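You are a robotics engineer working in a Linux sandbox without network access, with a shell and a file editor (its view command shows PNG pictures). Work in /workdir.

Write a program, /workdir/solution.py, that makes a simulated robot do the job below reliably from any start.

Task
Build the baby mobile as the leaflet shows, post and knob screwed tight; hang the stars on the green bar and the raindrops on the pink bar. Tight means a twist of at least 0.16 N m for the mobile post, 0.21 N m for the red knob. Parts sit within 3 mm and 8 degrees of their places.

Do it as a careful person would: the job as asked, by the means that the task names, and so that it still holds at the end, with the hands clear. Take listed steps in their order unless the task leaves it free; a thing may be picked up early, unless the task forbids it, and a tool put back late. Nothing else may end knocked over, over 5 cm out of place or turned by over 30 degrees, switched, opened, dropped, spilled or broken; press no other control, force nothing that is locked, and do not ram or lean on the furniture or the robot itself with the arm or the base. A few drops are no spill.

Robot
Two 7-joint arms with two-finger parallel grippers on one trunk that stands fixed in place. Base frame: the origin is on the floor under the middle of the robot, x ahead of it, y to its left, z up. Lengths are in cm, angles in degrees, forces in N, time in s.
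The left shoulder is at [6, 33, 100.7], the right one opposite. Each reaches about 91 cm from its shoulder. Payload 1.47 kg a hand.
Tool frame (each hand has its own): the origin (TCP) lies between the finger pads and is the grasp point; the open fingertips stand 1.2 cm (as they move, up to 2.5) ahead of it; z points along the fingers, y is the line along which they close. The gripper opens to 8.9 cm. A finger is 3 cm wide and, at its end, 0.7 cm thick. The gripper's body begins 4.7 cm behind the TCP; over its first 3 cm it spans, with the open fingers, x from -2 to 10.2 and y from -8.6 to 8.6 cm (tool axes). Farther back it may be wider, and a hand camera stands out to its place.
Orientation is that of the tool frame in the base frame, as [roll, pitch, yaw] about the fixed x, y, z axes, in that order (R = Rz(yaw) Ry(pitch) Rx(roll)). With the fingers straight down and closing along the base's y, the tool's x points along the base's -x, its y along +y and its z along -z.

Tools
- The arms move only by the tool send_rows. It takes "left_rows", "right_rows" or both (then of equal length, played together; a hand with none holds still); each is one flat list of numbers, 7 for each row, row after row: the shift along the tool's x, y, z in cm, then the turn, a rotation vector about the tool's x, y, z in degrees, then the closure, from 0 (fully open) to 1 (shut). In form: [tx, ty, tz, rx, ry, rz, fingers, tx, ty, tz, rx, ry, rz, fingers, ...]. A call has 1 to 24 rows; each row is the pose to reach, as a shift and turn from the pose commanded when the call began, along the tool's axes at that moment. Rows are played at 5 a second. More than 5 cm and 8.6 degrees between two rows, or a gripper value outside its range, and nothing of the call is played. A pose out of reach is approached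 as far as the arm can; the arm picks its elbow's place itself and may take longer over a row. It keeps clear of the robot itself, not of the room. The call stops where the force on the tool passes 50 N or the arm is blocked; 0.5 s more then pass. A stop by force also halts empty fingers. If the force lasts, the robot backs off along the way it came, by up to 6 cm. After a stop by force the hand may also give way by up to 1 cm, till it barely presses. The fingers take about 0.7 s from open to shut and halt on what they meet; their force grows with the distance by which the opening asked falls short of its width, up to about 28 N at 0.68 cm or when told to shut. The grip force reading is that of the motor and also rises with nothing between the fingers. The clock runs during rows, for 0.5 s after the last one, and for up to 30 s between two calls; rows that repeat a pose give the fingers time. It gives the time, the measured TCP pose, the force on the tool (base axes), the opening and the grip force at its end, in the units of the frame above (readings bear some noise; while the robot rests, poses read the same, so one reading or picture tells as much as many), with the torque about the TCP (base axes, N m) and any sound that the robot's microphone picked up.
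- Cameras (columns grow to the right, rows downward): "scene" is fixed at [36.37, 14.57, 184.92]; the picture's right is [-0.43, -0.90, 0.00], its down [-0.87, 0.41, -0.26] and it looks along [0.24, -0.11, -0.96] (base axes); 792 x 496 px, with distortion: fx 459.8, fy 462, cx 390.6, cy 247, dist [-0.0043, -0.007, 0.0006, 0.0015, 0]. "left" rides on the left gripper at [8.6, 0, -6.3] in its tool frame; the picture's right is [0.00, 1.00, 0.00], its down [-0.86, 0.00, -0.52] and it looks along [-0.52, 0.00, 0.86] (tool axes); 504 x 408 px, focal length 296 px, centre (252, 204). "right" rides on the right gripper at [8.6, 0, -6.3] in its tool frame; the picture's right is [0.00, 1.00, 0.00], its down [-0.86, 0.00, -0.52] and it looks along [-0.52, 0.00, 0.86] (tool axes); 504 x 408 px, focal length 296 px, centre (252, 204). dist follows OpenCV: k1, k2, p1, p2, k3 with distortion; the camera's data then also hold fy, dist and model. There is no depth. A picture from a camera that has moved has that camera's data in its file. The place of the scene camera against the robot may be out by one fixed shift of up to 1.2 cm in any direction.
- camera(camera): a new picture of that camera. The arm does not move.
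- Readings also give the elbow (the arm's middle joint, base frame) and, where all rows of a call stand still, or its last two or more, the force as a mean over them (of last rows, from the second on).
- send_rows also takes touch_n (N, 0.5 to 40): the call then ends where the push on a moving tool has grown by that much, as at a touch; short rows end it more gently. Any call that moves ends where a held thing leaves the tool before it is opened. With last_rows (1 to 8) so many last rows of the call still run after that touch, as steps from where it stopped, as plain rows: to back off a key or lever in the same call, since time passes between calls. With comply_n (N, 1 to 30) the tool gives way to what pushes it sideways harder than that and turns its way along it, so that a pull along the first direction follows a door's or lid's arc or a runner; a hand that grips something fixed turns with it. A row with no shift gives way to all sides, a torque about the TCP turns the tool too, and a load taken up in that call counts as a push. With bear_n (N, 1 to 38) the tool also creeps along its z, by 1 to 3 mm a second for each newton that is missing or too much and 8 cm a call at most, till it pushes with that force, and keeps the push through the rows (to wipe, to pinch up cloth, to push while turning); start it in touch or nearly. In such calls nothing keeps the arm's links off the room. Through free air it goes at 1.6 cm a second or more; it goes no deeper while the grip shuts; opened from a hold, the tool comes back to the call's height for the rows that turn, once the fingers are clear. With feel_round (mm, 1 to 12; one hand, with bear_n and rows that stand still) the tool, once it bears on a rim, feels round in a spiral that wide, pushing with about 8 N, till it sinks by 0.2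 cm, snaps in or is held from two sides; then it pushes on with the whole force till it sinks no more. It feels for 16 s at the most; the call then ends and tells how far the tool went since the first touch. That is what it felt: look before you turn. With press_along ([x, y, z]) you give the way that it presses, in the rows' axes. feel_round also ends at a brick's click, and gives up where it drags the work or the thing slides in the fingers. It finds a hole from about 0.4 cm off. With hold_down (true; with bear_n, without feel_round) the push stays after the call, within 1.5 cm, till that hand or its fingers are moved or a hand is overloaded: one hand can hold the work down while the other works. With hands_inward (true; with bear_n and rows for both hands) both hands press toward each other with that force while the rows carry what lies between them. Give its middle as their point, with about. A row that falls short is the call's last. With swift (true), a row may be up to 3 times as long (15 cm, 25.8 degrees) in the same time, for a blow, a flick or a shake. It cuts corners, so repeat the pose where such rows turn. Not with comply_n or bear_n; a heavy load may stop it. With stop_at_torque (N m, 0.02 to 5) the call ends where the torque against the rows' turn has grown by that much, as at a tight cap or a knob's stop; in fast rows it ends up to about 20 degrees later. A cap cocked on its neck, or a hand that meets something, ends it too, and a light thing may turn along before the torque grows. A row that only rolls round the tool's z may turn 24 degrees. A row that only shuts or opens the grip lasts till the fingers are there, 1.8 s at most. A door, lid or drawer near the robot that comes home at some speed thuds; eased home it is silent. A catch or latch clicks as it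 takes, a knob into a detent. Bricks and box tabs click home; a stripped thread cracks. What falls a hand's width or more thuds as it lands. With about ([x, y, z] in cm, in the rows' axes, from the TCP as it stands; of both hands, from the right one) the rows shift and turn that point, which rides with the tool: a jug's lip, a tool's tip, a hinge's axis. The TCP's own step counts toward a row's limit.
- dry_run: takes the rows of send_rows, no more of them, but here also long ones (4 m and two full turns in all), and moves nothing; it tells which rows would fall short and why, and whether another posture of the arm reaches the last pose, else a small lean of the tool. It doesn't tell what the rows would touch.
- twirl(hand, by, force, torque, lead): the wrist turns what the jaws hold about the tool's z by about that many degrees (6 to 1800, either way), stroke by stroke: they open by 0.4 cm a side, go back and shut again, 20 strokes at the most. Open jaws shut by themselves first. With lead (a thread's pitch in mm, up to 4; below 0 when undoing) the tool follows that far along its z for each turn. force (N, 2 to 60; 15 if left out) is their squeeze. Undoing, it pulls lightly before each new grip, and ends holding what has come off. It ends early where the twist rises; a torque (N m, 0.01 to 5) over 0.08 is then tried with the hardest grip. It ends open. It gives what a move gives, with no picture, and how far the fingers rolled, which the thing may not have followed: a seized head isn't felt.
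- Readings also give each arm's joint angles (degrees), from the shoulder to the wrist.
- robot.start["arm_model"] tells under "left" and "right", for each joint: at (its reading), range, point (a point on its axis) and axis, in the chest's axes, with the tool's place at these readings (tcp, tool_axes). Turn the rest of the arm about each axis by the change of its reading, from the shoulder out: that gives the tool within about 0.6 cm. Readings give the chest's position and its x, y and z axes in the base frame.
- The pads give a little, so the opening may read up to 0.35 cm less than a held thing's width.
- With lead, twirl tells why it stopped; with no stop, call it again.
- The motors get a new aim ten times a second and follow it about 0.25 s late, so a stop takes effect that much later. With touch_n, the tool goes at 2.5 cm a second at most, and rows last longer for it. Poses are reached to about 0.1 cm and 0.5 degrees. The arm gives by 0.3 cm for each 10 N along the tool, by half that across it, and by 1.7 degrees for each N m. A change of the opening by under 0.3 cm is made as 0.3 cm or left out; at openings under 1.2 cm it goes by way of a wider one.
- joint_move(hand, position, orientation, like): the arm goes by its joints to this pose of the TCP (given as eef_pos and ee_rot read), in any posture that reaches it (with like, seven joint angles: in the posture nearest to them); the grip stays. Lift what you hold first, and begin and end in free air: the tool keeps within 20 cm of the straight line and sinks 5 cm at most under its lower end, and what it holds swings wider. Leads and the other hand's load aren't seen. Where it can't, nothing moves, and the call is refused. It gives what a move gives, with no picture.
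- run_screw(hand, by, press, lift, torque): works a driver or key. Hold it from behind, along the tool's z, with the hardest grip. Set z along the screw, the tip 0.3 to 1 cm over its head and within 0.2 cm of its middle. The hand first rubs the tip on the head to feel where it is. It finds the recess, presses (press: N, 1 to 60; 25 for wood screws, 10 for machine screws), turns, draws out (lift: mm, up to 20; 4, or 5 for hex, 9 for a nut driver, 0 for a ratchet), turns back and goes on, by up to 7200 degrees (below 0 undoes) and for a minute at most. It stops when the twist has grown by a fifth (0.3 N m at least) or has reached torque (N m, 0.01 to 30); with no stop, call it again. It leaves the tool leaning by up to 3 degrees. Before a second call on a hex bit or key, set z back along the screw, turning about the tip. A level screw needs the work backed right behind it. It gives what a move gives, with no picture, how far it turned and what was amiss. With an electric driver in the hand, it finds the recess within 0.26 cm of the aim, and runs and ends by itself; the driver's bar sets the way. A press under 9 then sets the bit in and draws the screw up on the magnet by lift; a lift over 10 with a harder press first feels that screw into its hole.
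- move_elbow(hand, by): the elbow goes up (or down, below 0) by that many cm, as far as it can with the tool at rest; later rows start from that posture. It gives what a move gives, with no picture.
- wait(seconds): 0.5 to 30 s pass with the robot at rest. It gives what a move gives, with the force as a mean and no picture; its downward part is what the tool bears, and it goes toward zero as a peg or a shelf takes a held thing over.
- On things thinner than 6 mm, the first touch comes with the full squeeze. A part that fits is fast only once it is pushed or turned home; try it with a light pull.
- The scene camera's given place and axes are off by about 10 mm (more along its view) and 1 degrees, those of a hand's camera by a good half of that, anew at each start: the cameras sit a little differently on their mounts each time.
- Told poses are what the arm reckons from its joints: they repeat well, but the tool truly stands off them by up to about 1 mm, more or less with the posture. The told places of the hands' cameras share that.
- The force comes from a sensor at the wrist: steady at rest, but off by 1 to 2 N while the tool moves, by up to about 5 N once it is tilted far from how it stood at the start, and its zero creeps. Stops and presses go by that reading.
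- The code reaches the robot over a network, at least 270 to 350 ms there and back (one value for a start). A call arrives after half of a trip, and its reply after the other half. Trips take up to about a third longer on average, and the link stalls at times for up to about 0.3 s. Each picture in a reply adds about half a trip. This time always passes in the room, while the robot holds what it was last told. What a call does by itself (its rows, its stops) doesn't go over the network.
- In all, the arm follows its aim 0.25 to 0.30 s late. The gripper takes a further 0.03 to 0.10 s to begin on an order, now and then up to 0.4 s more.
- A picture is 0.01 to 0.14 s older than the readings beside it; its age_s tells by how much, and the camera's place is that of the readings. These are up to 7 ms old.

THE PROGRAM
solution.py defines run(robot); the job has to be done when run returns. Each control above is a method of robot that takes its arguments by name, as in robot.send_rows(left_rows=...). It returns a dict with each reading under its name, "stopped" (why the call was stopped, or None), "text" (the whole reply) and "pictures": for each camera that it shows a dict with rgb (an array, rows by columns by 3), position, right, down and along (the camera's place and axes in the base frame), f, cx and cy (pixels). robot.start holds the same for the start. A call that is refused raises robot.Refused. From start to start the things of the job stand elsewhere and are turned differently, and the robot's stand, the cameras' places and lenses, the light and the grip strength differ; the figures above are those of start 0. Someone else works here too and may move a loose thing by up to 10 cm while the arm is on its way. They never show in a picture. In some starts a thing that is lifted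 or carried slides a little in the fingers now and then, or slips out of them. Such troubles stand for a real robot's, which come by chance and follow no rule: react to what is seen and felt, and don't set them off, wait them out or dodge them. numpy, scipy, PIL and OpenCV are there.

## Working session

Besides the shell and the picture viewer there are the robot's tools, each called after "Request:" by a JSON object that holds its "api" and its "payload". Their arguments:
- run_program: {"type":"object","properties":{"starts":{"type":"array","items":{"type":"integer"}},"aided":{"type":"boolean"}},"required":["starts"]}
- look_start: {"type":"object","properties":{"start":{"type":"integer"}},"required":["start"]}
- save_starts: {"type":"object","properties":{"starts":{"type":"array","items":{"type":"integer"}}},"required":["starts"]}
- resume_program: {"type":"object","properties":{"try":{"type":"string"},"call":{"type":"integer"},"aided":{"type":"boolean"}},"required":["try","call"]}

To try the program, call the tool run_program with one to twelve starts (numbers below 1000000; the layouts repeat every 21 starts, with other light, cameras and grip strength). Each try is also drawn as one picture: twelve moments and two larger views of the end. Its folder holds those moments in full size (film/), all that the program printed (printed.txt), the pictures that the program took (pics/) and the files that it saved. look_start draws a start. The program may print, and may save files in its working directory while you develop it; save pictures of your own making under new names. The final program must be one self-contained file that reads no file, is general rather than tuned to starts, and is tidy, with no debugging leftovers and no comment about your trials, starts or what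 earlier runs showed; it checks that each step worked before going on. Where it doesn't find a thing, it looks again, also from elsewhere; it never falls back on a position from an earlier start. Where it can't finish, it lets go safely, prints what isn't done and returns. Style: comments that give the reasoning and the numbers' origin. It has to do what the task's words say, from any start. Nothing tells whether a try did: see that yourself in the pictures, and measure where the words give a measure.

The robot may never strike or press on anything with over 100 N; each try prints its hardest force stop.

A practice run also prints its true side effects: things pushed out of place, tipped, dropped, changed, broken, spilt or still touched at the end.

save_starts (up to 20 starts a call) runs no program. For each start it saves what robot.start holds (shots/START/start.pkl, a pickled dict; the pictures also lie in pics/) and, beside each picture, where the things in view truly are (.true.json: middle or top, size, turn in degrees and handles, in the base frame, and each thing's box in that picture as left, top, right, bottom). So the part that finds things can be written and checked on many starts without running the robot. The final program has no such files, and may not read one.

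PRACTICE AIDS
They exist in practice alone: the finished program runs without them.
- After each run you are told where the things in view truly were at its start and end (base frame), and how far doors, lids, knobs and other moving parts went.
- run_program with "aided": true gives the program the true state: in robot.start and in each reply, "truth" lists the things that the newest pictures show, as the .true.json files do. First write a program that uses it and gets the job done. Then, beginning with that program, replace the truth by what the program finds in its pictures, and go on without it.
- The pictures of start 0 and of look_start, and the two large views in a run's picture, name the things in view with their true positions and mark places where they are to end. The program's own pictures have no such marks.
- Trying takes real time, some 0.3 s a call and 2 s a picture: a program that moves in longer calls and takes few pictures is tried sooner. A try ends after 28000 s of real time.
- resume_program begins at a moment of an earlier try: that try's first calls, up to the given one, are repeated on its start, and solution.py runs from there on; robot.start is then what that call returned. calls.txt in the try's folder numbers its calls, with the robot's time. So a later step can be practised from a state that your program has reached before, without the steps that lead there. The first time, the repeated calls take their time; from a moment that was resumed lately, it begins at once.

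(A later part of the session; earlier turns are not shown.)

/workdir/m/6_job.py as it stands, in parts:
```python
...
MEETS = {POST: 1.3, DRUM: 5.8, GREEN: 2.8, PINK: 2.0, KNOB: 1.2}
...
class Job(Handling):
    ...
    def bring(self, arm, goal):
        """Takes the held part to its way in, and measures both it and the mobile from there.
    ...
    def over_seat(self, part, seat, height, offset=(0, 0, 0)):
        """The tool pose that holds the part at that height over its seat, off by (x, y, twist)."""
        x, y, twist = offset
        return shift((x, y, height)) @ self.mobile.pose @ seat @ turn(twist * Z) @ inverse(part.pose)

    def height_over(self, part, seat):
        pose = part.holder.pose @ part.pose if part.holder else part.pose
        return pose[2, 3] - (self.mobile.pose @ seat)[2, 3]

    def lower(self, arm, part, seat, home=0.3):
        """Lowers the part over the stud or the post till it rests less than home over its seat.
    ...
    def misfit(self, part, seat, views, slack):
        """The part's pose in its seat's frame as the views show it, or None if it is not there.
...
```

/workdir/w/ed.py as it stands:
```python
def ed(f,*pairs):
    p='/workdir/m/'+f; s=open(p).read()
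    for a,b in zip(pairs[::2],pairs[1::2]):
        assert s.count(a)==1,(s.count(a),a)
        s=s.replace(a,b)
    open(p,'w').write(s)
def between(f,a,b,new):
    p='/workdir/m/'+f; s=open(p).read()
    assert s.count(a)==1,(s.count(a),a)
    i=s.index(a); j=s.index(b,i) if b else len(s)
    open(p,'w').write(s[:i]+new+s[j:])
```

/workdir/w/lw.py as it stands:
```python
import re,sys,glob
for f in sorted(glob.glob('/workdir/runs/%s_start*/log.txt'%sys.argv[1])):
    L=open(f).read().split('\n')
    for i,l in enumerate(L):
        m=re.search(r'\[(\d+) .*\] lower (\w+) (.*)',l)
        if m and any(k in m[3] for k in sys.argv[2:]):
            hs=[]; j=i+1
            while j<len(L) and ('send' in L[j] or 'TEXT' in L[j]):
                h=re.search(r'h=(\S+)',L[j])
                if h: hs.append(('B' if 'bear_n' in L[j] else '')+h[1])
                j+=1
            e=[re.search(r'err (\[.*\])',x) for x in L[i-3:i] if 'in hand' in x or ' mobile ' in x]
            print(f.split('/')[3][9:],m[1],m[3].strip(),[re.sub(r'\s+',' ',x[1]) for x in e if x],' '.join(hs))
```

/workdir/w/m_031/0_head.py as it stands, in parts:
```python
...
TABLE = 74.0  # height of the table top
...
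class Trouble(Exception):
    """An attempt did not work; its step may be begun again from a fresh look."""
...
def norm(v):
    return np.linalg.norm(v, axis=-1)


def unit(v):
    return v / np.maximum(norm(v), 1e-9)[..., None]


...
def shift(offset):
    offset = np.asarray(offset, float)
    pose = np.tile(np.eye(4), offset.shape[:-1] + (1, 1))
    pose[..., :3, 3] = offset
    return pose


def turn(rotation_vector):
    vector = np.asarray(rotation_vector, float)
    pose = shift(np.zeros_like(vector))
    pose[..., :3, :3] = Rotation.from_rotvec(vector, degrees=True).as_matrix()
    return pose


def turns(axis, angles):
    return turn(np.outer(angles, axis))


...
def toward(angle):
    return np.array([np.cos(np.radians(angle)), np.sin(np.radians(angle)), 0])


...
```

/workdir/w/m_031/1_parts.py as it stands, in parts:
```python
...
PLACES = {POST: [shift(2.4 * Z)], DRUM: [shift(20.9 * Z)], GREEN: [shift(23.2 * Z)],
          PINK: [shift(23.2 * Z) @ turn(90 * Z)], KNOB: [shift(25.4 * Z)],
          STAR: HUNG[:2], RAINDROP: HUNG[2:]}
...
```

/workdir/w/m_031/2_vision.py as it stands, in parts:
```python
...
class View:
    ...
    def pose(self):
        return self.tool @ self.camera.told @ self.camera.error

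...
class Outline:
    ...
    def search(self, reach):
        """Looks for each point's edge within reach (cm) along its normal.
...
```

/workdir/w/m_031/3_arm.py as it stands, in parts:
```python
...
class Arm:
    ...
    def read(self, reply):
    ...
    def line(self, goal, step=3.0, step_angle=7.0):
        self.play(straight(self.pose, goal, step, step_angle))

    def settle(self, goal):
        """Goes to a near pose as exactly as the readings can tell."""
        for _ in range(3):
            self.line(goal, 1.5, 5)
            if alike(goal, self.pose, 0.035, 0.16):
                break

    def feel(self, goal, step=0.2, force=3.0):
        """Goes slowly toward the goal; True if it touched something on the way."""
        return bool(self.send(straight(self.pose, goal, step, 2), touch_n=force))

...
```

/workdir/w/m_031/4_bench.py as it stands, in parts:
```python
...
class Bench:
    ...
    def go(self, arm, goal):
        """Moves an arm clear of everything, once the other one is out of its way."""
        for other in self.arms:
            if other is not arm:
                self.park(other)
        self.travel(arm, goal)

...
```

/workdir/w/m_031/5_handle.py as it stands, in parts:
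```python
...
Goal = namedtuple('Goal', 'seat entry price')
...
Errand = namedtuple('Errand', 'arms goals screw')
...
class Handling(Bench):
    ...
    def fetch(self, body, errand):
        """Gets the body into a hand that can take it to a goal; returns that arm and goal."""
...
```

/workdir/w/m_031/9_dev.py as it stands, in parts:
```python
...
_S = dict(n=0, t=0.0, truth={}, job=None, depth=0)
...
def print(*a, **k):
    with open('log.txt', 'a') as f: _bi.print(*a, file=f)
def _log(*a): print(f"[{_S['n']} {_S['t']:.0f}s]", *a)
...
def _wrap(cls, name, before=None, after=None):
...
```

```bash
cd /workdir; cp -r m w/m_032; rm -f w/drop_*.jpg w/mock[0-9]*.jpg; du -sh runs/* | sort -h | tail -8; for d in runs/0[01]* runs/02[0-6]*; do rm -f $d/view_*.pkl; done; df -h . | tail -1; python w/lw.py 032 drum green pink knob post | cut -c1-220
```

```text
937M	runs/028_start92
982M	runs/023_start47
987M	runs/030_start101
1018M	runs/022_start3
1018M	runs/028_start93
1.3G	runs/023_start50
1.9G	runs/027_start73
3.2G	runs/032_start109
/dev/vda        252G   32G   50G  40% /
105 135 post  0.90 ['[ 0.03 0.01 -0.01]', '[ 0.06 -0.02 0.05]'] 1.32 1.33 1.33 1.31 1.33 1.33 0.43 B0.36
105 327 drum ['[-0.07 0.09 0.12]', '[0.07 0.05 0.08]'] 4.44 0.07
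105 363 green bar ['[-0.01 0.06 0.11]', '[0.15 0.01 0.03]'] 2.75 1.50 0.84 0.09
105 403 pink bar ['[0.05 0.1 0.1 ]', '[0.18 0.11 0.09]'] 0.12
105 436 knob  0.80 ['[-0.01 -0.06 -0.01]', '[0.13 0.02 0.17]'] 1.12 1.03 1.11 1.13 1.13 1.12 1.03 1.14 1.11 1.14 1.14 1.10 1.13 1.12 1.10 1.14 1.09 1.11 1.13 1.07 1.13 1.11 1.11 1.13 1.09 1.13 1.11 1.09 1.12 1.08 1.10 1.
105 644 knob  0.80 ['[ 0.04 0.04 -0.01]', '[0.02 0.07 0.18]'] 0.93 1.16 0.72 B0.58
107 203 post  0.90 ['[-0.01 0.19 0.08]', '[ 0.07 0.08 -0.02]'] 1.43 1.41 1.42 1.40 0.54 B0.43
107 357 drum ['[ 0.03 -0. 0.03]', '[ 0.05 0.02 -0.03]'] 4.34 -0.01
107 393 green bar ['[0.01 0.06 0.05]', '[ 0.07 0.04 -0.09]'] 0.03
107 425 pink bar ['[ 0.01 -0.05 0.1 ]', '[ 0.05 0.07 -0.08]'] 1.62 1.63 1.55 2.02 1.64 0.86 0.86 0.66 0.65 0.65 0.66 0.65 0.65 0.67
107 504 pink bar ['[ 0.03 -0.05 0.14]', '[ 0.09 0.1 -0.07]'] 1.61 0.84 0.82 0.81 0.67 0.68 0.65 0.66 0.68 0.65
107 712 pink bar ['[ 0.08 -0.11 0.09]', '[ 0.01 0.06 -0.12]'] 1.63 1.62 1.63 1.62 0.82 0.82 0.81 0.83 0.82 0.82 0.82 0.80 0.82
107 787 pink bar ['[ 0.01 -0.06 0.12]', '[-0.06 0.11 -0.09]'] 0.87 0.86 0.86 0.87 0.68 0.68 0.66 0.68 0.70
107 842 pink bar ['[ 0.01 -0.12 0.13]', '[ 0.02 0.08 -0.1 ]'] 1.51 0.89 0.87 0.87 0.84 0.85 0.85 0.84 0.84 0.84
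109 212 post  0.90 ['[-0.01 0.09 0.07]', '[0.01 0.19 0.03]'] 0.54 B0.46
109 354 drum ['[-0. 0.14 0.1 ]', '[0.03 0.09 0. ]'] 2.13 1.49 0.58 0.05
109 394 green bar ['[0.05 0.07 0.16]', '[ 0.01 0.1 -0.04]'] 0.09
110 152 post  0.90 ['[-0.07 -0.04 0.06]', '[-0.05 0.07 -0.1 ]'] 0.49 B0.41
110 283 drum ['[-0.03 0. -0.08]', '[-0.01 0.05 -0.06]'] -0.05
110 317 green bar ['[-0.07 0.03 0.02]', '[-0.06 0.05 -0.13]'] -0.04
110 350 pink bar ['[ 0.01 -0.04 0.06]', '[-0.03 0.01 -0.11]'] 0.05
110 383 knob  0.80 ['[-0.07 0.03 -0.04]', '[-0.04 -0.06 -0.03]'] 0.71 B0.62
112 154 post  0.90 ['[0.07 0.17 0.03]', '[ 0.07 0.17 -0.02]'] 1.34 1.35 1.34 1.34 1.35 1.36 0.47 B0.41
112 309 drum ['[ 0.15 -0. -0. ]', '[0.12 0.04 0.04]'] -0.01
112 343 green bar ['[0.08 0.07 0.04]', '[ 0.07 0.06 -0.07]'] 0.06
112 375 pink bar ['[0.17 0.06 0.11]', '[ 0.04 0.04 -0.07]'] 0.89 0.89 0.61 0.10
112 414 knob  0.80 ['[ 0.08 -0.01 -0.03]', '[-0.03 0.07 0.01]'] 0.65 B0.57
116 180 post  0.90 ['[-0.01 -0.03 -0.01]', '[0.03 0.02 0. ]'] 0.46 B0.39
116 312 drum ['[-0.03 -0.07 0.01]', '[-0. -0.06 -0.03]'] -0.02
116 346 green bar ['[ 0.01 -0.03 0.02]', '[-0.05 -0.07 -0.04]'] 0.05
116 378 pink bar ['[0.06 0.13 0.1 ]', '[-0.08 -0.09 -0. ]'] 2.07 1.05 0.93 0.89 0.90 0.91 0.88 0.91 0.89 0.90
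116 437 pink bar ['[0.02 0.03 0.08]', '[-0.03 -0.11 -0.01]'] 0.12
116 494 knob  0.80 ['[-0.02 0.03 -0.05]', '[-0.06 -0.1 0.07]'] 1.09 1.11 1.15 0.70 B0.63
117 220 post  0.90 ['[-0.01 -0.09 0.01]', '[-0.03 -0.17 -0.03]'] 1.41 1.39 1.39 0.56 B0.52
117 361 drum ['[-0.07 -0. 0.01]', '[-0.03 0.01 -0.03]'] -0.01
117 395 green bar ['[-0.08 -0.03 -0.03]', '[-0.02 -0. -0.11]'] -0.05
117 427 pink bar ['[-0.07 -0.05 -0.03]', '[ 0. -0.02 -0.06]'] 1.55 1.05 1.01 1.03 0.22
117 471 knob  0.80 ['[-0.05 -0.05 0.15]', '[-0.06 -0.07 0.01]'] 0.91 1.30 1.36 1.19 1.19 1.19 1.06 1.18 1.18 1.12 1.19 1.20 1.19 1.20 0.74 B0.76
119 213 post  0.90 ['[-0.03 -0.03 0.24]', '[ 0.01 0.02 -0.05]'] 1.60 0.40 B0.34
119 344 drum ['[ 0.06 0.06 -0.02]', '[ 0.02 0.07 -0.05]'] -0.04
119 377 green bar ['[ 0.09 0.07 -0.04]', '[ 0.06 0.05 -0.07]'] -0.08
119 409 pink bar ['[0.06 0.09 0.37]', '[ 0.01 0.02 -0.05]'] 1.20 1.19 1.20 1.20 1.19 1.19 1.18 1.15 1.15
119 462 pink bar ['[-0. 0.09 0.1 ]', '[ 0.04 0.05 -0.04]'] 0.02
119 495 knob  0.80 ['[-0.02 0.02 -0.08]', '[ 0.09 -0.01 0.05]'] 0.69 B0.62
123 204 post  0.90 ['[ 0.08 0.04 -0. ]', '[ 0.04 -0.01 -0.03]'] 1.38 1.38 1.38 0.52 B0.47
123 345 drum ['[-0. 0.02 -0.03]', '[-0. 0.03 -0.05]'] -0.04
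123 379 green bar ['[-0.01 -0. 0.04]', '[ 0. 0.02 -0.08]'] 0.03
123 412 pink bar ['[-0.01 0.13 0.11]', '[ 0. 0.04 -0.04]'] 0.86 0.59 0.58 0.06
123 475 knob  0.80 ['[ 0.03 -0.01 -0.07]', '[ 0.01 -0.13 0.03]'] 1.13 0.67 B0.63
124 125 post  0.90 ['[-0.01 0.02 0.02]', '[-0.03 0.07 -0.1 ]'] 0.43 B0.37
124 278 drum ['[-0. 0. -0.]', '[-0.02 0.01 -0.06]'] -0.09
124 312 green bar ['[-0.07 0.02 -0.08]', '[-0.06 0.01 -0.12]'] -0.09
124 346 pink bar ['[-0.01 -0.04 0.03]', '[-0.03 0.04 -0.09]'] 0.81 0.01
124 406 knob  0.80 ['[-0.01 -0.01 -0.09]', '[-0.05 0.05 -0.06]'] 0.65 B0.55
125 123 post  0.90 ['[ 0.04 -0.01 0.02]', '[ 0.02 0.05 -0.03]'] 0.47 B0.40
125 253 drum ['[-0.27 0.02 -0.2 ]', '[-0.03 0.1 -0.04]'] 5.65 5.64 5.62 5.66 5.61 5.64 5.68 5.64 5.69 5.62 5.63 5.67 4.34 4.34 4.33 4.33 4.34 4.33 4.34 4.32 4.34
125 356 drum ['[-0.05 0.03 -0.02]', '[ 0.04 0.04 -0.05]'] -0.06
125 390 green bar ['[-0.01 0.02 0.03]', '[ 0.08 0.06 -0.11]'] 0.06
125 423 pink bar ['[0. 0.02 0.12]', '[ 0.06 0.13 -0.01]'] 1.64 1.62 0.81 0.80 0.80 0.01
125 497 knob  0.80 ['[ 0.03 0. -0.08]', '[ 0.08 0.02 -0. ]'] 0.68 B0.59
```

```bash
cd /workdir; W=210 w/L 032_start107 415 470; W=210 w/L 032_start107 710 745;  W=210 w/L 032_start116 372 410
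```

```text
[419] pink bar 0.95 n 154 [5.72 -0.01 1.89] [179.6 -0.8 179.9] held err [-0. 0.02 0.2] ty 30.0 tt 0
[419] in hand [5.84 0. 1.97] [180. 0.1 180.] first [5.73 -0.01 1.89] [179.8 -0.8 179.9] err [0.1 0.07 0.13] ty 30.0 tt 0
[419] fetched left goal tool [66.48 28.27 99.16] [-180. -0.1 -91.1] in hand [5.84 0. 1.97] [180. 0.1 180.]
[419] bring left 
[425] pink bar 0.96 n 149 [5.71 -0. 1.93] [180. -0.9 -180.] held err [0.01 0.08 0.14] ty -91.0 tt 0
[425] in hand [5.84 0. 1.97] [180. 0.1 180.] first [5.73 -0.01 1.89] [179.8 -0.8 179.9] err [0.01 -0.05 0.1] ty -91.0 tt 0
[425] mobile [66.35 22.47 73.97] [0. 0. -1.1] err [0.05 0.07 -0.08] ty 180.0 tt 0
[425] lower left pink bar 
[430] send {touch_n: 2.5} stopped in row 4 (left hand): the force on the too [66.56 28.26 100.77] [180. -0.2 -91.1] F [0.1 -0.1 1.3] T [-0.04 0. -0.02] h=1.62
[435] send {touch_n: 2.5} stopped in row 4 (left hand): the force on the too [66.41 28.32 100.79] [179.9 -0.1 -91.2] F [0. -0.3 1.2] T [-0.03 0.01 0.] h=1.63
[440] send {touch_n: 2.5} stopped in row 4 (left hand): the force on the too [66.52 28.18 100.68] [-179.7 -0.4 -91.2] F [-0.1 -0.3 -0.4] T [0.05 0. -0.02] h=1.55
[444] send {touch_n: 2.5} stopped in row 8 (left hand): the force on the too [66.54 28.42 101.18] [-179.8 -0.1 -91.2] F [-0.1 -0.1 0.8] T [0. 0.02 -0.03] h=2.02
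[449] send {touch_n: 2.5} stopped in row 4 (left hand): the force on the too [66.33 28.32 100.75] [179.9 -0.5 -91.2] F [0. -0.4 0.6] T [0.01 0.02 -0.03] h=1.64
[454] send {touch_n: 2.5} stopped in row 10 (left hand): the force on the to [66.58 28.27 99.99] [-180. -0.4 -91.3] F [-0.2 -0.4 0.7] T [0.05 -0.01 -0.03] h=0.86
[456] send {touch_n: 2.5} stopped in row 3 (left hand): the force on the too [66.62 28.13 100.06] [180. 0.3 -91.] F [0. -0.2 0.5] T [0.01 -0.01 -0.03] h=0.86
[458] send {touch_n: 2.5} stopped in row 4 (left hand): the force on the too [66.57 28.23 99.81] [179.9 -0.2 -91.] F [-0.6 -0.6 0.7] T [0. 0.02 -0.06] h=0.66
[460] send {touch_n: 2.5} stopped in row 3 (left hand): the force on the too [66.59 28.22 99.79] [179.9 -0.3 -91.4] F [-0.8 -0.6 0.4] T [0. 0. -0.04] h=0.65
[462] send {touch_n: 2.5} stopped in row 3 (left hand): the force on the too [66.55 28.21 99.83] [-180. 0.1 -90.8] F [-1.2 -0.2 0.5] T [-0.01 0.04 -0.08] h=0.65
[464] send {touch_n: 2.5} stopped in row 3 (left hand): the force on the too [66.6 28.24 99.8] [-179.8 -0.3 -91.3] F [-0.9 -0.2 0.4] T [0.01 0.03 -0.07] h=0.66
[466] send {touch_n: 2.5} stopped in row 3 (left hand): the force on the too [66.56 28.21 99.83] [179.8 0.1 -90.8] F [-0.9 -0.2 0.5] T [-0.01 0.04 -0.07] h=0.65
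[468] send {touch_n: 2.5} stopped in row 3 (left hand): the force on the too [66.6 28.28 99.78] [-180. -0.4 -91.4] F [-0.4 -0.4 0.2] T [0.03 0.07 -0.05] h=0.65
[470] send {touch_n: 2.5} stopped in row 4 (left hand): the force on the too [66.62 28.21 99.83] [-179.5 -0.1 -91.5] F [-1.3 0.2 0.3] T [-0.01 0.05 -0.09] h=0.67
[712] pink bar 0.95 n 146 [5.69 0.01 1.96] [179.9 -0.7 -179.9] held err [0.07 -0.03 0.14] ty -91.0 tt 0
[712] in hand [5.77 0. 2.] [180. -0.2 180.] first [5.71 0.01 1.92] [180. -0.8 -179.9] err [0.08 -0.11 0.09] ty -91.0 tt 0
[712] mobile [66.31 22.46 73.93] [0. 0. -0.9] err [0.01 0.06 -0.12] ty 180.0 tt 0
[712] lower left pink bar 
[717] send {touch_n: 2.5} stopped in row 4 (left hand): the force on the too [66.36 28.19 100.83] [-180. 0. -91.] F [-0.3 -0.3 0.7] T [0.04 -0.03 0.] h=1.63
[722] send {touch_n: 2.5} stopped in row 4 (left hand): the force on the too [66.31 28.21 100.84] [-179.8 0.2 -91.1] F [-0.4 -0.5 0.9] T [0.02 -0.02 -0.01] h=1.62
[727] send {touch_n: 2.5} stopped in row 4 (left hand): the force on the too [66.43 28.09 100.86] [180. 0.3 -91.] F [0.3 -0.3 1.1] T [0.03 -0.04 0.] h=1.63
[732] send {touch_n: 2.5} stopped in row 4 (left hand): the force on the too [66.5 28.3 100.81] [179.9 -0.1 -90.8] F [0.2 -0.6 1.1] T [0. -0.05 0.] h=1.62
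[737] send {touch_n: 2.5} stopped in row 10 (left hand): the force on the to [66.27 28.17 100.03] [-180. 0.1 -90.8] F [0. -0.3 0.7] T [0.01 -0.02 -0.01] h=0.82
[739] send {touch_n: 2.5} stopped in row 3 (left hand): the force on the too [66.21 28.22 100.06] [-179.9 0.4 -90.8] F [-0.2 -0.4 0.7] T [0.04 -0.01 -0.01] h=0.82
[741] send {touch_n: 2.5} stopped in row 3 (left hand): the force on the too [66.28 28.17 100.06] [180. 0.5 -91.1] F [-0.2 -0.4 0.6] T [0.05 0. -0.02] h=0.81
[743] send {touch_n: 2.5} stopped in row 3 (left hand): the force on the too [66.27 28.2 100.03] [-179.9 0. -90.8] F [-0.3 -0.5 0.7] T [0.05 0. -0.02] h=0.83
[745] send {touch_n: 2.5} stopped in row 3 (left hand): the force on the too [66.31 28.17 100.05] [179.8 0.3 -91.1] F [-0.2 -0.4 0.5] T [0.06 0. -0.02] h=0.82
[372] pink bar 0.96 n 149 [5.65 -0.01 1.99] [-179.9 0.9 -0.1] held err [-0. -0.01 0.18] ty -95.0 tt 0
[372] in hand [5.82 0. 2.01] [180. 0.1 -0.] first [5.7 -0. 1.88] [-180. 1.3 -0.1] err [-0.02 -0.18 0.15] ty -95.0 tt 0
[372] fetched left goal tool [52.75 -5.86 99.22] [180. 0.1 55.4] in hand [5.82 0. 2.01] [180. 0.1 -0.]
[372] bring left 
[378] pink bar 0.96 n 149 [5.68 -0.01 1.94] [179.8 1. -0.] held err [-0.03 0.02 0.18] ty 55.0 tt 0
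[378] in hand [5.82 0. 2.01] [180. 0.1 -0.] first [5.7 -0. 1.88] [-180. 1.3 -0.1] err [0.06 0.13 0.1] ty 55.0 tt 0
[378] mobile [56.02 -1.09 74.05] [0. 0. -34.5] err [-0.08 -0.09 -0.] ty -31.0 tt 0
[378] lower left pink bar 
[382] send {touch_n: 2.5} stopped in row 15 (left hand): the force on the to [52.67 -5.92 101.28] [180. 0. 55.4] F [-0.2 -0.6 0.6] T [0.12 -0.05 0.01] h=2.07
[387] send {touch_n: 2.5} stopped in row 7 (left hand): the force on the too [52.65 -5.76 100.27] [-179.9 0.1 55.4] F [0.6 0.1 -0.8] T [0.08 0. 0.01] h=1.05
[389] send {touch_n: 2.5} stopped in row 5 (left hand): the force on the too [52.74 -5.89 100.12] [179.7 -0.2 55.8] F [0.7 1.7 0.4] T [0.12 -0.03 0.05] h=0.93
[391] send {touch_n: 2.5} stopped in row 4 (left hand): the force on the too [52.68 -5.79 100.1] [-179.8 0. 55.5] F [0.7 1.1 0.] T [0.12 -0.01 0.04] h=0.89
[393] send {touch_n: 2.5} stopped in row 4 (left hand): the force on the too [52.66 -5.82 100.12] [180. 0.1 55.4] F [0.7 1.8 0.6] T [0.15 -0.02 0.07] h=0.90
[395] send {touch_n: 2.5} stopped in row 4 (left hand): the force on the too [52.71 -5.82 100.14] [-179.9 0.2 55.5] F [0.5 1.7 0.6] T [0.16 -0.01 0.08] h=0.91
[397] send {touch_n: 2.5} stopped in row 3 (left hand): the force on the too [52.7 -5.86 100.11] [-179.9 0.2 55.7] F [0.9 1.9 1.3] T [0.18 -0.02 0.06] h=0.88
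[399] send {touch_n: 2.5} stopped in row 4 (left hand): the force on the too [52.64 -5.87 100.11] [179.7 -0.1 55.7] F [1.5 1.1 0.8] T [0.17 -0.06 0.] h=0.91
[401] send {touch_n: 2.5} stopped in row 3 (left hand): the force on the too [52.71 -5.8 100.12] [180. 0.2 55.3] F [1. 1.4 0.5] T [0.18 0.01 0.05] h=0.89
[403] send {touch_n: 2.5} stopped in row 4 (left hand): the force on the too [52.67 -5.86 100.11] [-179.7 0. 55.5] F [2.5 0. 0.4] T [0.15 -0.06 -0.07] h=0.90
[404] TROUBLE the pink bar catches on the post < lower < stack
[405] === STEP 7 stack pink bar
[405] move_aside pink bar 
[405] set_down left 
[408] pink bar 0.95 n 149 [5.7 0. 1.9] [-179.5 1.1 0.3] held err [0.01 0. 0.21] ty 30.0 tt 1
[408] in hand [5.82 0. 2.01] [180. 0.1 -0.] first [5.7 -0. 1.88] [-180. 1.3 -0.1] err [0.11 0.06 0.09] ty 30.0 tt 1
[410] send {touch_n: 3.0} stopped in row 9 (left hand): the force on the too [54.92 22.12 77.] [-180. 0.2 29.8] F [0.1 -0.9 0.3] T [0.11 0.02 0.01] h=-22.23
```

```bash
cd /workdir; W=210 w/L 032_start119 400 440; W=210 w/L 032_start125 245 300;  W=210 w/L 032_start105 430 480
```

```text
[403] pink bar 0.94 n 147 [5.7 0. 2.36] [179.8 -2.1 0.1] held err [-0.04 0.1 0.13] ty -30.0 tt 2
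[403] in hand [5.75 -0. 2.46] [180. -2.8 -0.] first [5.71 0. 2.03] [179.9 0.5 0.1] err [0. 0.08 0.03] ty -30.0 tt 2
[403] fetched left goal tool [52.02 -2.66 99.37] [-180. -2.8 28.6] in hand [5.75 -0. 2.46] [180. -2.8 -0.]
[403] bring left 
[409] pink bar 0.96 n 152 [5.71 0. 2.33] [179.8 -1.9 0.] held err [0.02 0.06 0.17] ty 29.0 tt 0
[409] in hand [5.77 0. 2.13] [180. -0.2 -0.] first [5.71 0. 2.03] [179.9 0.5 0.1] err [0.06 0.09 0.37] ty 29.0 tt 0
[409] mobile [57.11 0.12 74.] [0. 0. 118.5] err [0.01 0.02 -0.05] ty -90.0 tt 0
[409] lower left pink bar 
[414] send {touch_n: 2.5} stopped in row 7 (left hand): the force on the too [52.08 -2.67 100.47] [180. -0.6 28.4] F [-0.2 0.4 0.5] T [-0.04 -0.02 -0.01] h=1.20
[416] send {touch_n: 2.5} stopped in row 3 (left hand): the force on the too [51.99 -2.6 100.51] [180. -0.1 28.4] F [0. 0.4 1.3] T [-0.05 -0.05 -0.01] h=1.19
[418] send {touch_n: 2.5} stopped in row 3 (left hand): the force on the too [52.04 -2.61 100.51] [180. -0.2 28.5] F [0. 0.5 1.] T [-0.06 -0.01 0.] h=1.20
[420] send {touch_n: 2.5} stopped in row 3 (left hand): the force on the too [52.03 -2.63 100.51] [-179.9 -0.2 28.1] F [-0.1 0.4 1.1] T [0. 0.01 0.01] h=1.20
[422] send {touch_n: 2.5} stopped in row 3 (left hand): the force on the too [52.03 -2.64 100.51] [179.9 -0.1 28.7] F [-0.1 0.4 1.1] T [-0.04 -0.03 0.] h=1.19
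[424] send {touch_n: 2.5} stopped in row 3 (left hand): the force on the too [52.05 -2.64 100.49] [-179.9 -0.3 28.3] F [-0.1 0.4 0.7] T [0. 0. 0.01] h=1.19
[426] send {touch_n: 2.5} stopped in row 3 (left hand): the force on the too [52.03 -2.61 100.5] [180. -0.1 28.6] F [-0.2 0.2 1.2] T [-0.02 -0.04 -0.01] h=1.18
[428] send {touch_n: 2.5} stopped in row 4 (left hand): the force on the too [52.03 -2.68 100.46] [-179.9 -0.2 28.5] F [-0.3 -0.1 0.7] T [-0.01 -0.03 -0.01] h=1.15
[430] send {touch_n: 2.5} stopped in row 3 (left hand): the force on the too [52.04 -2.63 100.47] [179.9 -0.1 28.2] F [0.1 -0.1 1.2] T [0.06 0.02 0.] h=1.15
[431] TROUBLE the pink bar catches on the post < lower < stack
[432] === STEP 7 stack pink bar
[432] move_aside pink bar 
[432] set_down left 
[435] pink bar 0.93 n 147 [5.71 -0. 2.3] [179.9 -1.6 0.1] held err [-0. 0.1 0.16] ty 30.0 tt 2
[435] in hand [5.77 0. 2.13] [180. -0.2 -0.] first [5.71 0. 2.03] [179.9 0.5 0.1] err [0.04 0.12 0.33] ty 30.0 tt 2
[437] send {touch_n: 3.0} stopped in row 10 (left hand): the force on the to [55.02 24.61 77.1] [-179.9 -0.7 29.8] F [-0.2 -0.1 1.5] T [0.11 -0.11 0.03] h=-22.16
[247] drum 0.79 n 118 [-0.98 0.05 1.44] [-157.4 -21. -49.] held err [-0.14 0.07 -0.23] ty -160.0 tt 0
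[247] in hand [-0.82 0. 1.29] [-157.8 -20.7 -49.1] first [-0.98 0.04 1.44] [-157.3 -21. -49.1] err [-0.06 0.06 -0.02] ty -160.0 tt 0
[247] fetched left goal tool [61.16 7.05 96.43] [180. -30. 13.8] in hand [-0.82 0. 1.29] [-157.8 -20.7 -49.1]
[247] bring left 
[253] drum 0.79 n 103 [-1.31 0.01 1.46] [-150.7 -26.7 -52.4] held err [-0.35 -0.04 -0.4] ty -101.0 tt 0
[253] in hand [-1.13 -0.04 1.33] [-151.1 -26.4 -52.3] first [-0.98 0.04 1.44] [-157.3 -21. -49.1] err [-0.27 0.02 -0.2] ty -101.0 tt 0
[253] mobile [61.17 7.1 74.01] [0. 0. -0.8] err [-0.03 0.1 -0.04] ty -79.0 tt 0
[253] lower left drum 
[257] send {touch_n: 2.5} stopped in row 18 (left hand): the force on the to [61.24 7.04 102.3] [-179. -38.5 13.5] F [0.9 0.2 0.5] T [-0.02 0.15 0.06] h=5.65
[261] send {touch_n: 2.5} stopped in row 12 (left hand): the force on the to [61.17 7.06 102.29] [-179. -38.5 13.5] F [1. 0.7 0.6] T [-0.08 0.18 0.01] h=5.64
[265] send {touch_n: 2.5} stopped in row 10 (left hand): the force on the to [61.28 6.88 102.27] [-179.4 -38. 13.8] F [0.9 0.4 0.8] T [-0.06 0.16 0.04] h=5.62
[269] send {touch_n: 2.5} stopped in row 11 (left hand): the force on the to [61.32 7.18 102.31] [-179. -38.4 13.] F [0.8 0.1 0.9] T [-0.04 0.19 0.05] h=5.66
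[273] send {touch_n: 2.5} stopped in row 11 (left hand): the force on the to [61.11 6.97 102.26] [-179.4 -38. 13.8] F [0.9 -0.1 0.6] T [0. 0.17 0.08] h=5.61
[277] send {touch_n: 2.5} stopped in row 10 (left hand): the force on the to [61.37 6.95 102.29] [-178.9 -38.4 13.5] F [0.8 0.4 0.9] T [-0.02 0.19 0.05] h=5.64
[279] send {touch_n: 2.5} stopped in row 10 (left hand): the force on the to [61.27 7.22 102.32] [-179.3 -38. 13.3] F [0.8 0.4 0.9] T [-0.06 0.19 0.04] h=5.68
[283] send {touch_n: 2.5} stopped in row 10 (left hand): the force on the to [61.17 6.91 102.29] [-178.9 -38.4 13.] F [0.8 0.3 0.7] T [-0.04 0.18 0.06] h=5.64
[287] send {touch_n: 2.5} stopped in row 11 (left hand): the force on the to [61.48 7.11 102.33] [-178.9 -38.3 13.5] F [1.1 0.1 0.7] T [-0.03 0.2 0.07] h=5.69
[291] send {touch_n: 2.5} stopped in row 11 (left hand): the force on the to [61.11 7.12 102.27] [-179.6 -38.2 13.6] F [1. 0.5 0.5] T [-0.05 0.19 0.05] h=5.62
[295] send {touch_n: 2.5} stopped in row 10 (left hand): the force on the to [61.34 6.77 102.27] [-178.6 -38.3 13.5] F [0.6 0.4 0.7] T [-0.03 0.14 0.06] h=5.63
[299] send {touch_n: 2.5} stopped in row 10 (left hand): the force on the to [61.32 7.25 102.31] [-178.8 -38.4 13.1] F [1.1 0.1 0.8] T [-0.04 0.18 0.07] h=5.67
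[430] knob 0.81 n 45 [-0.12 -0.01 2.14] [179.9 -0.5 15.] held err [-0.32 0. -0.12] ty -158.0 tt 0
[430] in hand [0.09 -0. 2.07] [-180. 0.1 15.] first [0.12 -0.01 1.95] [-179.9 0. 15.] err [-0.12 0.04 -0.05] ty -158.0 tt 0
[430] fetched left goal tool [58.99 2.93 101.47] [180. 0.1 -11.8] in hand [0.09 -0. 2.07] [-180. 0.1 15.]
[430] bring left 
[436] knob 0.83 n 48 [-0. -0.02 2.] [-179.7 0.4 14.9] held err [-0.06 -0.15 0.05] ty -101.0 tt 0
[436] in hand [0.09 -0. 2.07] [-180. 0.1 15.] first [0.12 -0.01 1.95] [-179.9 0. 15.] err [-0.01 -0.06 -0.01] ty -101.0 tt 0
[436] mobile [59.03 2.82 74.22] [0. 0. 153.2] err [0.13 0.02 0.17] ty 166.0 tt 0
[436] lower left knob 0.80
[439] send {touch_n: 2.5} stopped in row 17 (left hand): the force on the to [59.06 2.67 102.59] [-179.9 -0. 70.4] F [-0.3 0. 1.] T [0.01 -0.04 0.] h=1.12
[443] send {touch_n: 2.5} stopped in row 11 (left hand): the force on the to [58.92 2.77 102.5] [179.7 0.2 70.5] F [-0.1 -0.2 0.4] T [0.04 -0.01 0.] h=1.03
[447] send {touch_n: 2.5} stopped in row 9 (left hand): the force on the too [59.04 2.63 102.58] [-179.8 0. 70.5] F [-0.4 0.3 0.8] T [0.02 -0.01 0.01] h=1.11
[451] send {touch_n: 2.5} stopped in row 9 (left hand): the force on the too [59.12 2.86 102.6] [-179.9 0. 70.5] F [-0.3 0.1 1.2] T [0.01 -0.04 0.01] h=1.13
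[455] send {touch_n: 2.5} stopped in row 10 (left hand): the force on the to [58.84 2.64 102.6] [-179.9 0. 70.5] F [-0.2 0.1 1.1] T [-0.01 -0.04 0.] h=1.13
[459] send {touch_n: 2.5} stopped in row 10 (left hand): the force on the to [59.15 2.66 102.59] [179.7 0.2 70.5] F [-0.2 -0.1 1.] T [0.03 -0.02 0.01] h=1.12
[463] send {touch_n: 2.5} stopped in row 11 (left hand): the force on the to [58.92 2.85 102.5] [179.8 0.2 70.5] F [-0.2 -0.4 0.5] T [0.05 -0.04 0.01] h=1.03
[467] send {touch_n: 2.5} stopped in row 9 (left hand): the force on the too [58.92 2.58 102.61] [-179.8 0. 70.5] F [-0.4 -0.1 1.1] T [0.03 -0.06 0.01] h=1.14
[471] send {touch_n: 2.5} stopped in row 9 (left hand): the force on the too [59.22 2.81 102.58] [-179.7 0. 70.5] F [-0.1 -0.3 1.2] T [0.05 -0.01 0.01] h=1.11
[475] send {touch_n: 2.5} stopped in row 10 (left hand): the force on the to [58.77 2.8 102.61] [179.8 0.2 70.5] F [-0.2 0. 1.2] T [0.01 -0.04 0.01] h=1.14
[479] send {touch_n: 2.5} stopped in row 11 (left hand): the force on the to [59.09 2.5 102.61] [-179.7 0. 70.5] F [-0.2 -0.2 1.1] T [0.03 -0.04 0.01] h=1.14
```

```bash
cd /workdir; cat > w/e1.py <<'EOF'
exec(open('/workdir/w/ed.py').read())
between('6_job.py', '    def lower(self, arm', '    def misfit(self', '''    def lower(self, arm, part, seat, home=0.3):
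        """Lowers the part over the stud or the post till it rests less than home over its seat.

        Holes and notches have 0.5 mm of play, and the mobile tips at about 2 N sideways. So a part
        that catches is lifted just clear and tried again, round the spot where it got deepest.
        """
        self.mobile.pose[2, 3] = TABLE
        meets = MEETS[part.shape]
        arm.settle(self.over_seat(part, seat, meets + 0.8))
        idle, centre, height, deepest, tries = arm.force, np.zeros(3), meets + 0.5, np.inf, 0
        while tries < 36:
            # A sunflower's seeds cover a disc evenly; a thread is caught from 0.8 mm off.
            spacing = 0.07 if height > meets - 0.3 else 0.05
            offset = centre + spacing * tries ** 0.5 * toward(137.5 * tries) + np.sin(2 * tries) * Z
            offset = self.give_way(arm, idle, lambda aside: self.over_seat(part, seat, height + 0.3, aside), offset)
            if not (arm.feel(self.over_seat(part, seat, min(height, meets) - 0.4, offset), 0.07, 2.5)
                    or arm.feel(self.over_seat(part, seat, -0.6, offset), 0.12, 2.5)):
                arm.line(self.over_seat(part, seat, meets, offset), 1.5)
                raise Trouble(f'the {part.name} met nothing')
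            height, tries = self.height_over(part, seat), tries + 1
            if height > meets + 0.15:  # it has slid down between the pads
                part.pose, height = shift((meets - height) * arm.pose[2, :3]) @ part.pose, meets
            if height < deepest - 0.07:
                centre, deepest, tries = offset * (X + Y), height, 1
            # Below the last edge, a part is only held askew and settles once it is let go.
            if height < home or tries > 4 and height < 0.55:
                return
        arm.line(self.over_seat(part, seat, meets + 1, offset), 0.5)
        part.sure = False  # it may be held the wrong way round, so it is to be put down and taken anew
        raise Trouble(f'the {part.name} catches on the post')

    def give_way(self, arm, idle, pose_at, offset):
        """Goes to the pose at that offset, less what the post or a notch pushes it back by."""
        for _ in range(5):
            arm.settle(pose_at(offset))
            push = (arm.force - idle) * (X + Y)
            if norm(push) < 0.55:  # at rest, the reading wanders by 0.3 N
                break
            offset = offset + 0.06 * unit(push)
        return offset

''')
EOF
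python w/e1.py; cat >> m/9_dev.py <<'EOF'
_wrap(_Job, 'give_way', after=lambda self, r, arm, idle, f, o: _log('  way', o, '->', r, 'dF', arm.force - idle))
EOF
./mk.sh; for s in 107 116 119 125 105; do w/C 032_start$s | grep -i "drum\|pink\|knob" | head -8; done
```

```text
2385 solution.py
333 5 stack drum t 616 [('332', '616.2', 'wait'), ('333', '616.5', 'camera')]
402 7 stack pink bar t 740 [('401', '739.8', 'wait'), ('402', '740.1', 'camera')]
472 7 stack pink bar t 887 [('472', '887.2', 'send_rows')]
532 7 stack pink bar t 1027 [('532', '1027.4', 'send_rows')]
624 7 stack pink bar t 1204 [('624', '1204.0', 'send_rows')]
635 7 stack pink bar t 1219 [('635', '1218.8', 'send_rows')]
646 7 stack pink bar t 1234 [('646', '1233.9', 'send_rows')]
755 7 stack pink bar t 1464 [('755', '1464.2', 'send_rows')]
288 5 stack drum t 543 [('287', '543.1', 'wait'), ('288', '543.5', 'camera')]
355 7 stack pink bar t 667 [('354', '667.3', 'wait'), ('355', '667.6', 'camera')]
405 7 stack pink bar t 784 [('405', '784.4', 'send_rows')]
446 8 screw knob 0.21 t 855 [('445', '855.0', 'wait'), ('446', '855.3', 'camera')]
320 5 stack drum t 624 [('319', '623.8', 'wait'), ('320', '624.1', 'camera')]
386 7 stack pink bar t 742 [('385', '742.0', 'wait'), ('386', '742.3', 'camera')]
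432 7 stack pink bar t 852 [('432', '852.4', 'send_rows')]
471 8 screw knob 0.21 t 924 [('470', '924.0', 'wait'), ('471', '924.3', 'camera')]
229 5 stack drum t 438 [('227', '437.2', 'send_rows'), ('228', '438.5', 'wait'), ('229', '438.9', 'camera')]
322 5 stack drum t 631 [('322', '630.9', 'send_rows')]
399 7 stack pink bar t 785 [('398', '785.0', 'wait'), ('399', '785.4', 'camera')]
448 8 screw knob 0.21 t 878 [('447', '877.9', 'wait'), ('448', '878.2', 'camera')]
303 5 stack drum t 536 [('302', '535.9', 'wait'), ('303', '536.2', 'camera')]
380 7 stack pink bar t 688 [('378', '687.3', 'send_rows'), ('379', '688.5', 'wait'), ('380', '688.8', 'camera')]
412 8 screw knob 0.21 t 739 [('411', '739.0', 'wait'), ('412', '739.3', 'camera')]
611 8 screw knob 0.21 t 1045 [('611', '1045.4', 'send_rows')]
```

```bash
cd /workdir; cat > w/x3.py <<'EOF'
step = _S['from']
part = {5: job.drum, 6: job.green, 7: job.pink}[step]
seat, entry = PLACES[part.shape][0], (MEETS[part.shape] + 1.5) * Z
spins = turns(Z, (0, 180) if part is job.pink else range(0, 360, 30))
arm, goal = job.fetch(part, Errand([job.builder], [Goal(seat @ s, entry, 0) for s in spins], False))
rng = np.random.default_rng(1)
for k in range(8):
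    try:
        job.bring(arm, goal)
        err = np.r_[rng.normal(size=2) * 0.08, 0] * (k > 0)
        job.mobile.pose = shift(err) @ job.mobile.pose @ turn(rng.normal() * 0.8 * (k > 0) * Z)
        _log('TRIAL', k, err)
        job.lower(arm, part, goal.seat)
        _log('RESULT ok', job.height_over(part, goal.seat))
        arm.line(shift((MEETS[part.shape] + 1) * Z) @ arm.pose, 0.4)
    except Trouble as e:
        _log('RESULT', e); part.sure = True
        if not arm.held: break
EOF
cat > w/cfg.json <<'EOF'
{"views":0,"resume":["/workdir/runs/032_start107/state_402.pkl","/workdir/runs/032_start125/state_229.pkl","/workdir/runs/032_start116/state_355.pkl"],"exp":"/workdir/w/x3.py"}
EOF
```

```text
(no output)
```

Request:
{"api": "resume_program", "payload": {"try": "032_start107", "call": 402, "aided": true}}

```text
start 107: the program ran to its end; ended at 2895 s after 1672 calls; force stops 0; side effects: mob bar high is still touched; picture: runs/033_start107/film.png
truly, at the start (base frame, cm): mobile foot middle [67.9, -6.7, 75.9], turned -178.0 degrees; mobile drum middle [85.4, 18.3, 75.5], turned -22.0 degrees; green cross bar middle [64.1, 29.7, 74.8], turned 94.0 degrees; pink cross bar middle [70.2, 21.0, 74.8], turned -90.0 degrees; wooden star middle [68.1, -22.3, 74.8], turned -84.0 degrees; wooden star middle [81.6, -32.7, 74.8], turned -98.0 degrees; wooden raindrop middle [68.1, -32.7, 74.8], turned -95.0 degrees; wooden raindrop middle [80.6, -22.5, 74.8], turned -81.0 degrees; mobile post middle [60.9, 7.8, 75.2], turned 138.0 degrees; red knob middle [74.9, 31.2, 75.4], turned 174.0 degrees
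truly, at the end (base frame, cm): mobile foot middle [66.0, 22.6, 75.9], turned 177.0 degrees; mobile drum middle [66.0, 22.6, 94.9], turned -90.0 degrees; green cross bar middle [66.0, 22.6, 97.2], turned 164.0 degrees; pink cross bar middle [66.0, 22.6, 100.2], turned -106.0 degrees; wooden star middle [68.1, -22.3, 74.8], turned -84.0 degrees; wooden star middle [81.6, -32.7, 74.8], turned -98.0 degrees; wooden raindrop middle [68.1, -32.7, 74.8], turned -95.0 degrees; wooden raindrop middle [80.6, -22.5, 74.8], turned -81.0 degrees; mobile post middle [66.0, 22.6, 87.8], turned -165.0 degrees; red knob middle [74.9, 31.2, 75.4], turned 174.0 degrees
```

```bash
cd /workdir; cat > w/R <<'EOF'
#!/bin/bash
python3 - $1 <<'P'
import re,sys
out=[]
for l in open(f'/workdir/runs/{sys.argv[1]}/log.txt'):
    if 'TRIAL' in l: out.append('\n'+l.strip()+': ')
    elif 'RESULT' in l: out.append(l.strip()[:60])
    elif ' way ' in l:
        m=re.findall(r'\[([^\]]*)\]',l); a,b=[list(map(float,x.split())) for x in m[1:3]]
        out.append(f'({b[0]:.2f},{b[1]:.2f}{"*" if a!=b else ""})')
    elif 'h=' in l: out.append(re.search(r'h=(\S+)',l)[1]+' ')
print(''.join(out))
P
EOF
chmod +x w/R; w/R 033_start107
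```

```text
[425 777s] TRIAL 0 [0. 0. 0.]: (0.00,0.00)1.62 (-0.05,-0.02*)0.83 (-0.10,-0.11*)0.84 (-0.05,-0.09)0.84 (-0.04,-0.07*)0.83 (-0.15,-0.04)0.85 (0.04,-0.08)0.81 (-0.06,-0.08*)0.81 (-0.12,-0.14)0.83 (0.07,-0.08*)0.83 (-0.17,-0.02*)0.81 (0.01,-0.17)0.83 (-0.01,-0.04*)0.81 (-0.20,-0.11)0.83 (0.06,-0.04*)0.83 (-0.17,-0.05*)0.82 (-0.08,-0.22)0.09 [553 949s] RESULT ok 0.08673138519813506
[560 958s] TRIAL 1 [-0.1   0.07  0.  ]: (0.00,0.00)0.83 (0.02,-0.13*)0.84 (-0.01,-0.13*)0.84 (0.08,-0.05*)0.85 (-0.02,-0.09*)0.83 (0.09,-0.06)0.85 (-0.01,-0.12*)0.85 (-0.06,-0.12)0.83 (0.12,-0.07*)0.84 (-0.00,-0.09*)0.82 (0.07,-0.14)0.82 (0.06,-0.08*)0.85 (-0.03,-0.11*)0.83 (0.15,-0.10*)0.77 (-0.06,-0.08*)0.81 (0.03,-0.21*)0.85 (0.14,-0.05*)0.84 (-0.12,-0.07*)0.85 (0.15,-0.15)0.82 (-0.02,-0.02*)0.81 (-0.09,-0.18*)0.84 (0.18,-0.08*)0.83 (-0.15,-0.04*)0.83 (0.05,-0.23)0.83 (0.10,-0.03*)0.81 (-0.12,-0.05*)0.83 (0.17,-0.12*)0.85 (-0.12,-0.06*)0.83 (-0.09,-0.25)0.84 (0.17,-0.04*)0.83 (-0.13,-0.04*)0.84 (0.15,-0.23)0.82 (0.04,-0.02*)0.84 (-0.17,-0.15*)0.84 (0.10,-0.11*)0.84 (-0.20,-0.02*)0.82 [928 1413s] RESULT the pink bar catches on the post
[934 1420s] TRIAL 2 [-0.04  0.05  0.  ]: (0.00,0.00)1.60 (-0.04,-0.03*)1.62 (0.01,-0.07)1.61 (0.05,-0.05*)0.76 (0.02,-0.08*)0.80 (0.05,-0.12)0.04 [975 1486s] RESULT ok 0.03657966484792041
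[982 1495s] TRIAL 3 [0.02 0.   0.  ]: (0.00,0.00)1.98 (-0.05,0.05)1.94 (0.01,-0.10)0.78 (-0.02,-0.17*)0.78 (0.01,-0.17)0.81 (0.05,-0.15*)0.76 (-0.11,-0.17*)0.81 (0.10,-0.16)0.82 (-0.04,-0.10*)0.78 (-0.05,-0.22)0.81 (0.10,-0.16*)0.81 (-0.13,-0.10*)0.82 (0.08,-0.24)0.82 (0.04,-0.17*)0.80 (-0.14,-0.19)0.80 (0.12,-0.13*)0.80 (-0.12,-0.06*)0.80 (-0.02,-0.29)0.83 (0.08,-0.17*)0.80 (-0.20,-0.09)0.81 (0.10,-0.23*)0.81 (0.00,-0.12*)0.81 (-0.14,-0.27)0.81 (0.10,-0.11*)0.82 (-0.16,-0.12*)0.82 (0.06,-0.33)0.80 (0.11,-0.06*)0.82 (-0.17,-0.19*)0.80 (0.18,-0.20*)0.98 (-0.07,-0.09*)0.82 (-0.08,-0.35)0.81 (0.13,-0.11*)0.81 (-0.16,-0.10*)0.80 (0.10,-0.33*)0.83 (0.04,-0.06*)0.81 (-0.22,-0.27)0.61 (-0.26,-0.24)0.82 (-0.21,-0.34)0.81 (-0.17,-0.20)0.83 (-0.26,-0.28*)0.82 (-0.12,-0.33)0.82 (-0.25,-0.16)0.80 (-0.20,-0.30*)0.81 (-0.09,-0.23)0.79 (-0.24,-0.24*)0.81 (-0.17,-0.36*)0.81 (-0.17,-0.12)0.78 (-0.26,-0.31*)0.79 (-0.04,-0.31)0.81 (-0.27,-0.13*)0.80 (-0.18,-0.37*)0.82 (-0.07,-0.14)0.80 (-0.25,-0.31*)0.82 (-0.05,-0.37*)0.61 (-0.13,-0.12*)0.78 (-0.24,-0.38*)0.80 (0.01,-0.24)0.80 (-0.23,-0.17*)0.76 (-0.14,-0.33*)0.79 (-0.10,-0.12*)0.80 (-0.23,-0.36*)0.82 (0.01,-0.38)0.79 (-0.21,-0.08*)0.79 (-0.19,-0.33*)0.79 (0.02,-0.15)0.76 (-0.31,-0.23*)0.82 (-0.07,-0.45*)0.80 (-0.17,-0.05*)0.79 (-0.24,-0.38*)0.79 (0.07,-0.30)0.79 (-0.25,-0.08*)0.79 [1561 2232s] RESULT the pink bar catches on the post
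[1567 2238s] TRIAL 4 [-0.06 -0.01  0.  ]: (0.00,0.00)1.82 (-0.05,0.05)1.95 (0.01,-0.10)0.79 (-0.03,-0.06)0.77 (0.01,-0.17)0.03 [1592 2279s] RESULT ok 0.026678752221485524
[1599 2288s] TRIAL 5 [0.05 0.   0.  ]: (0.00,0.00)1.93 (-0.05,0.05)1.95 (0.01,-0.10)1.52 (-0.03,-0.06)0.72 (-0.07,-0.09*)0.72 (-0.02,-0.14)0.79 (-0.02,-0.11*)0.73 (-0.13,-0.08)0.72 (0.07,-0.12)0.77 (-0.11,-0.12*)0.76 (-0.09,-0.18)0.04 [1667 2383s] RESULT ok 0.03673138519815211
[1674 2392s] TRIAL 6 [-0.06 -0.02  0.  ]: (0.00,0.00)0.73 (-0.06,-0.08*)0.75 (0.01,-0.07)0.77 (0.01,-0.04*)0.76 (-0.07,-0.07*)0.76 (0.09,-0.06)0.71 (-0.06,-0.05*)0.76 (-0.06,-0.12)0.77 (0.11,-0.07*)0.76 (-0.09,-0.04*)0.77 (0.07,-0.14)0.75 (0.04,-0.08*)0.77 (-0.09,-0.10*)0.74 (0.12,-0.13*)0.74 (-0.08,-0.02*)0.75 (-0.03,-0.19)0.76 (0.12,-0.05*)0.76 (-0.08,-0.06*)0.74 (0.15,-0.15)0.77 (-0.04,-0.02*)0.76 (-0.09,-0.19*)0.77 (0.17,-0.07*)0.74 (-0.09,-0.01*)0.75 (0.05,-0.23)0.76 (0.04,-0.06*)0.68 (-0.13,-0.10*)0.74 (0.23,-0.11)0.76 (-0.14,-0.03*)0.76 (-0.09,-0.25)0.74 (0.11,-0.08*)0.74 (-0.14,-0.02*)0.78 (0.15,-0.23)0.76 (0.04,-0.02*)0.75 (-0.17,-0.15*)0.75 (0.14,-0.07*)0.76 (-0.13,-0.00*)0.77 [2022 2826s] RESULT the pink bar catches on the post
[2028 2832s] TRIAL 7 [-0.02  0.1   0.  ]: (0.00,0.00)0.75 (-0.08,-0.14*)0.74 (-0.03,-0.12*)0.69 (0.01,-0.16*)-0.00 [2073 2892s] RESULT ok -0.0035316724192000493
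```

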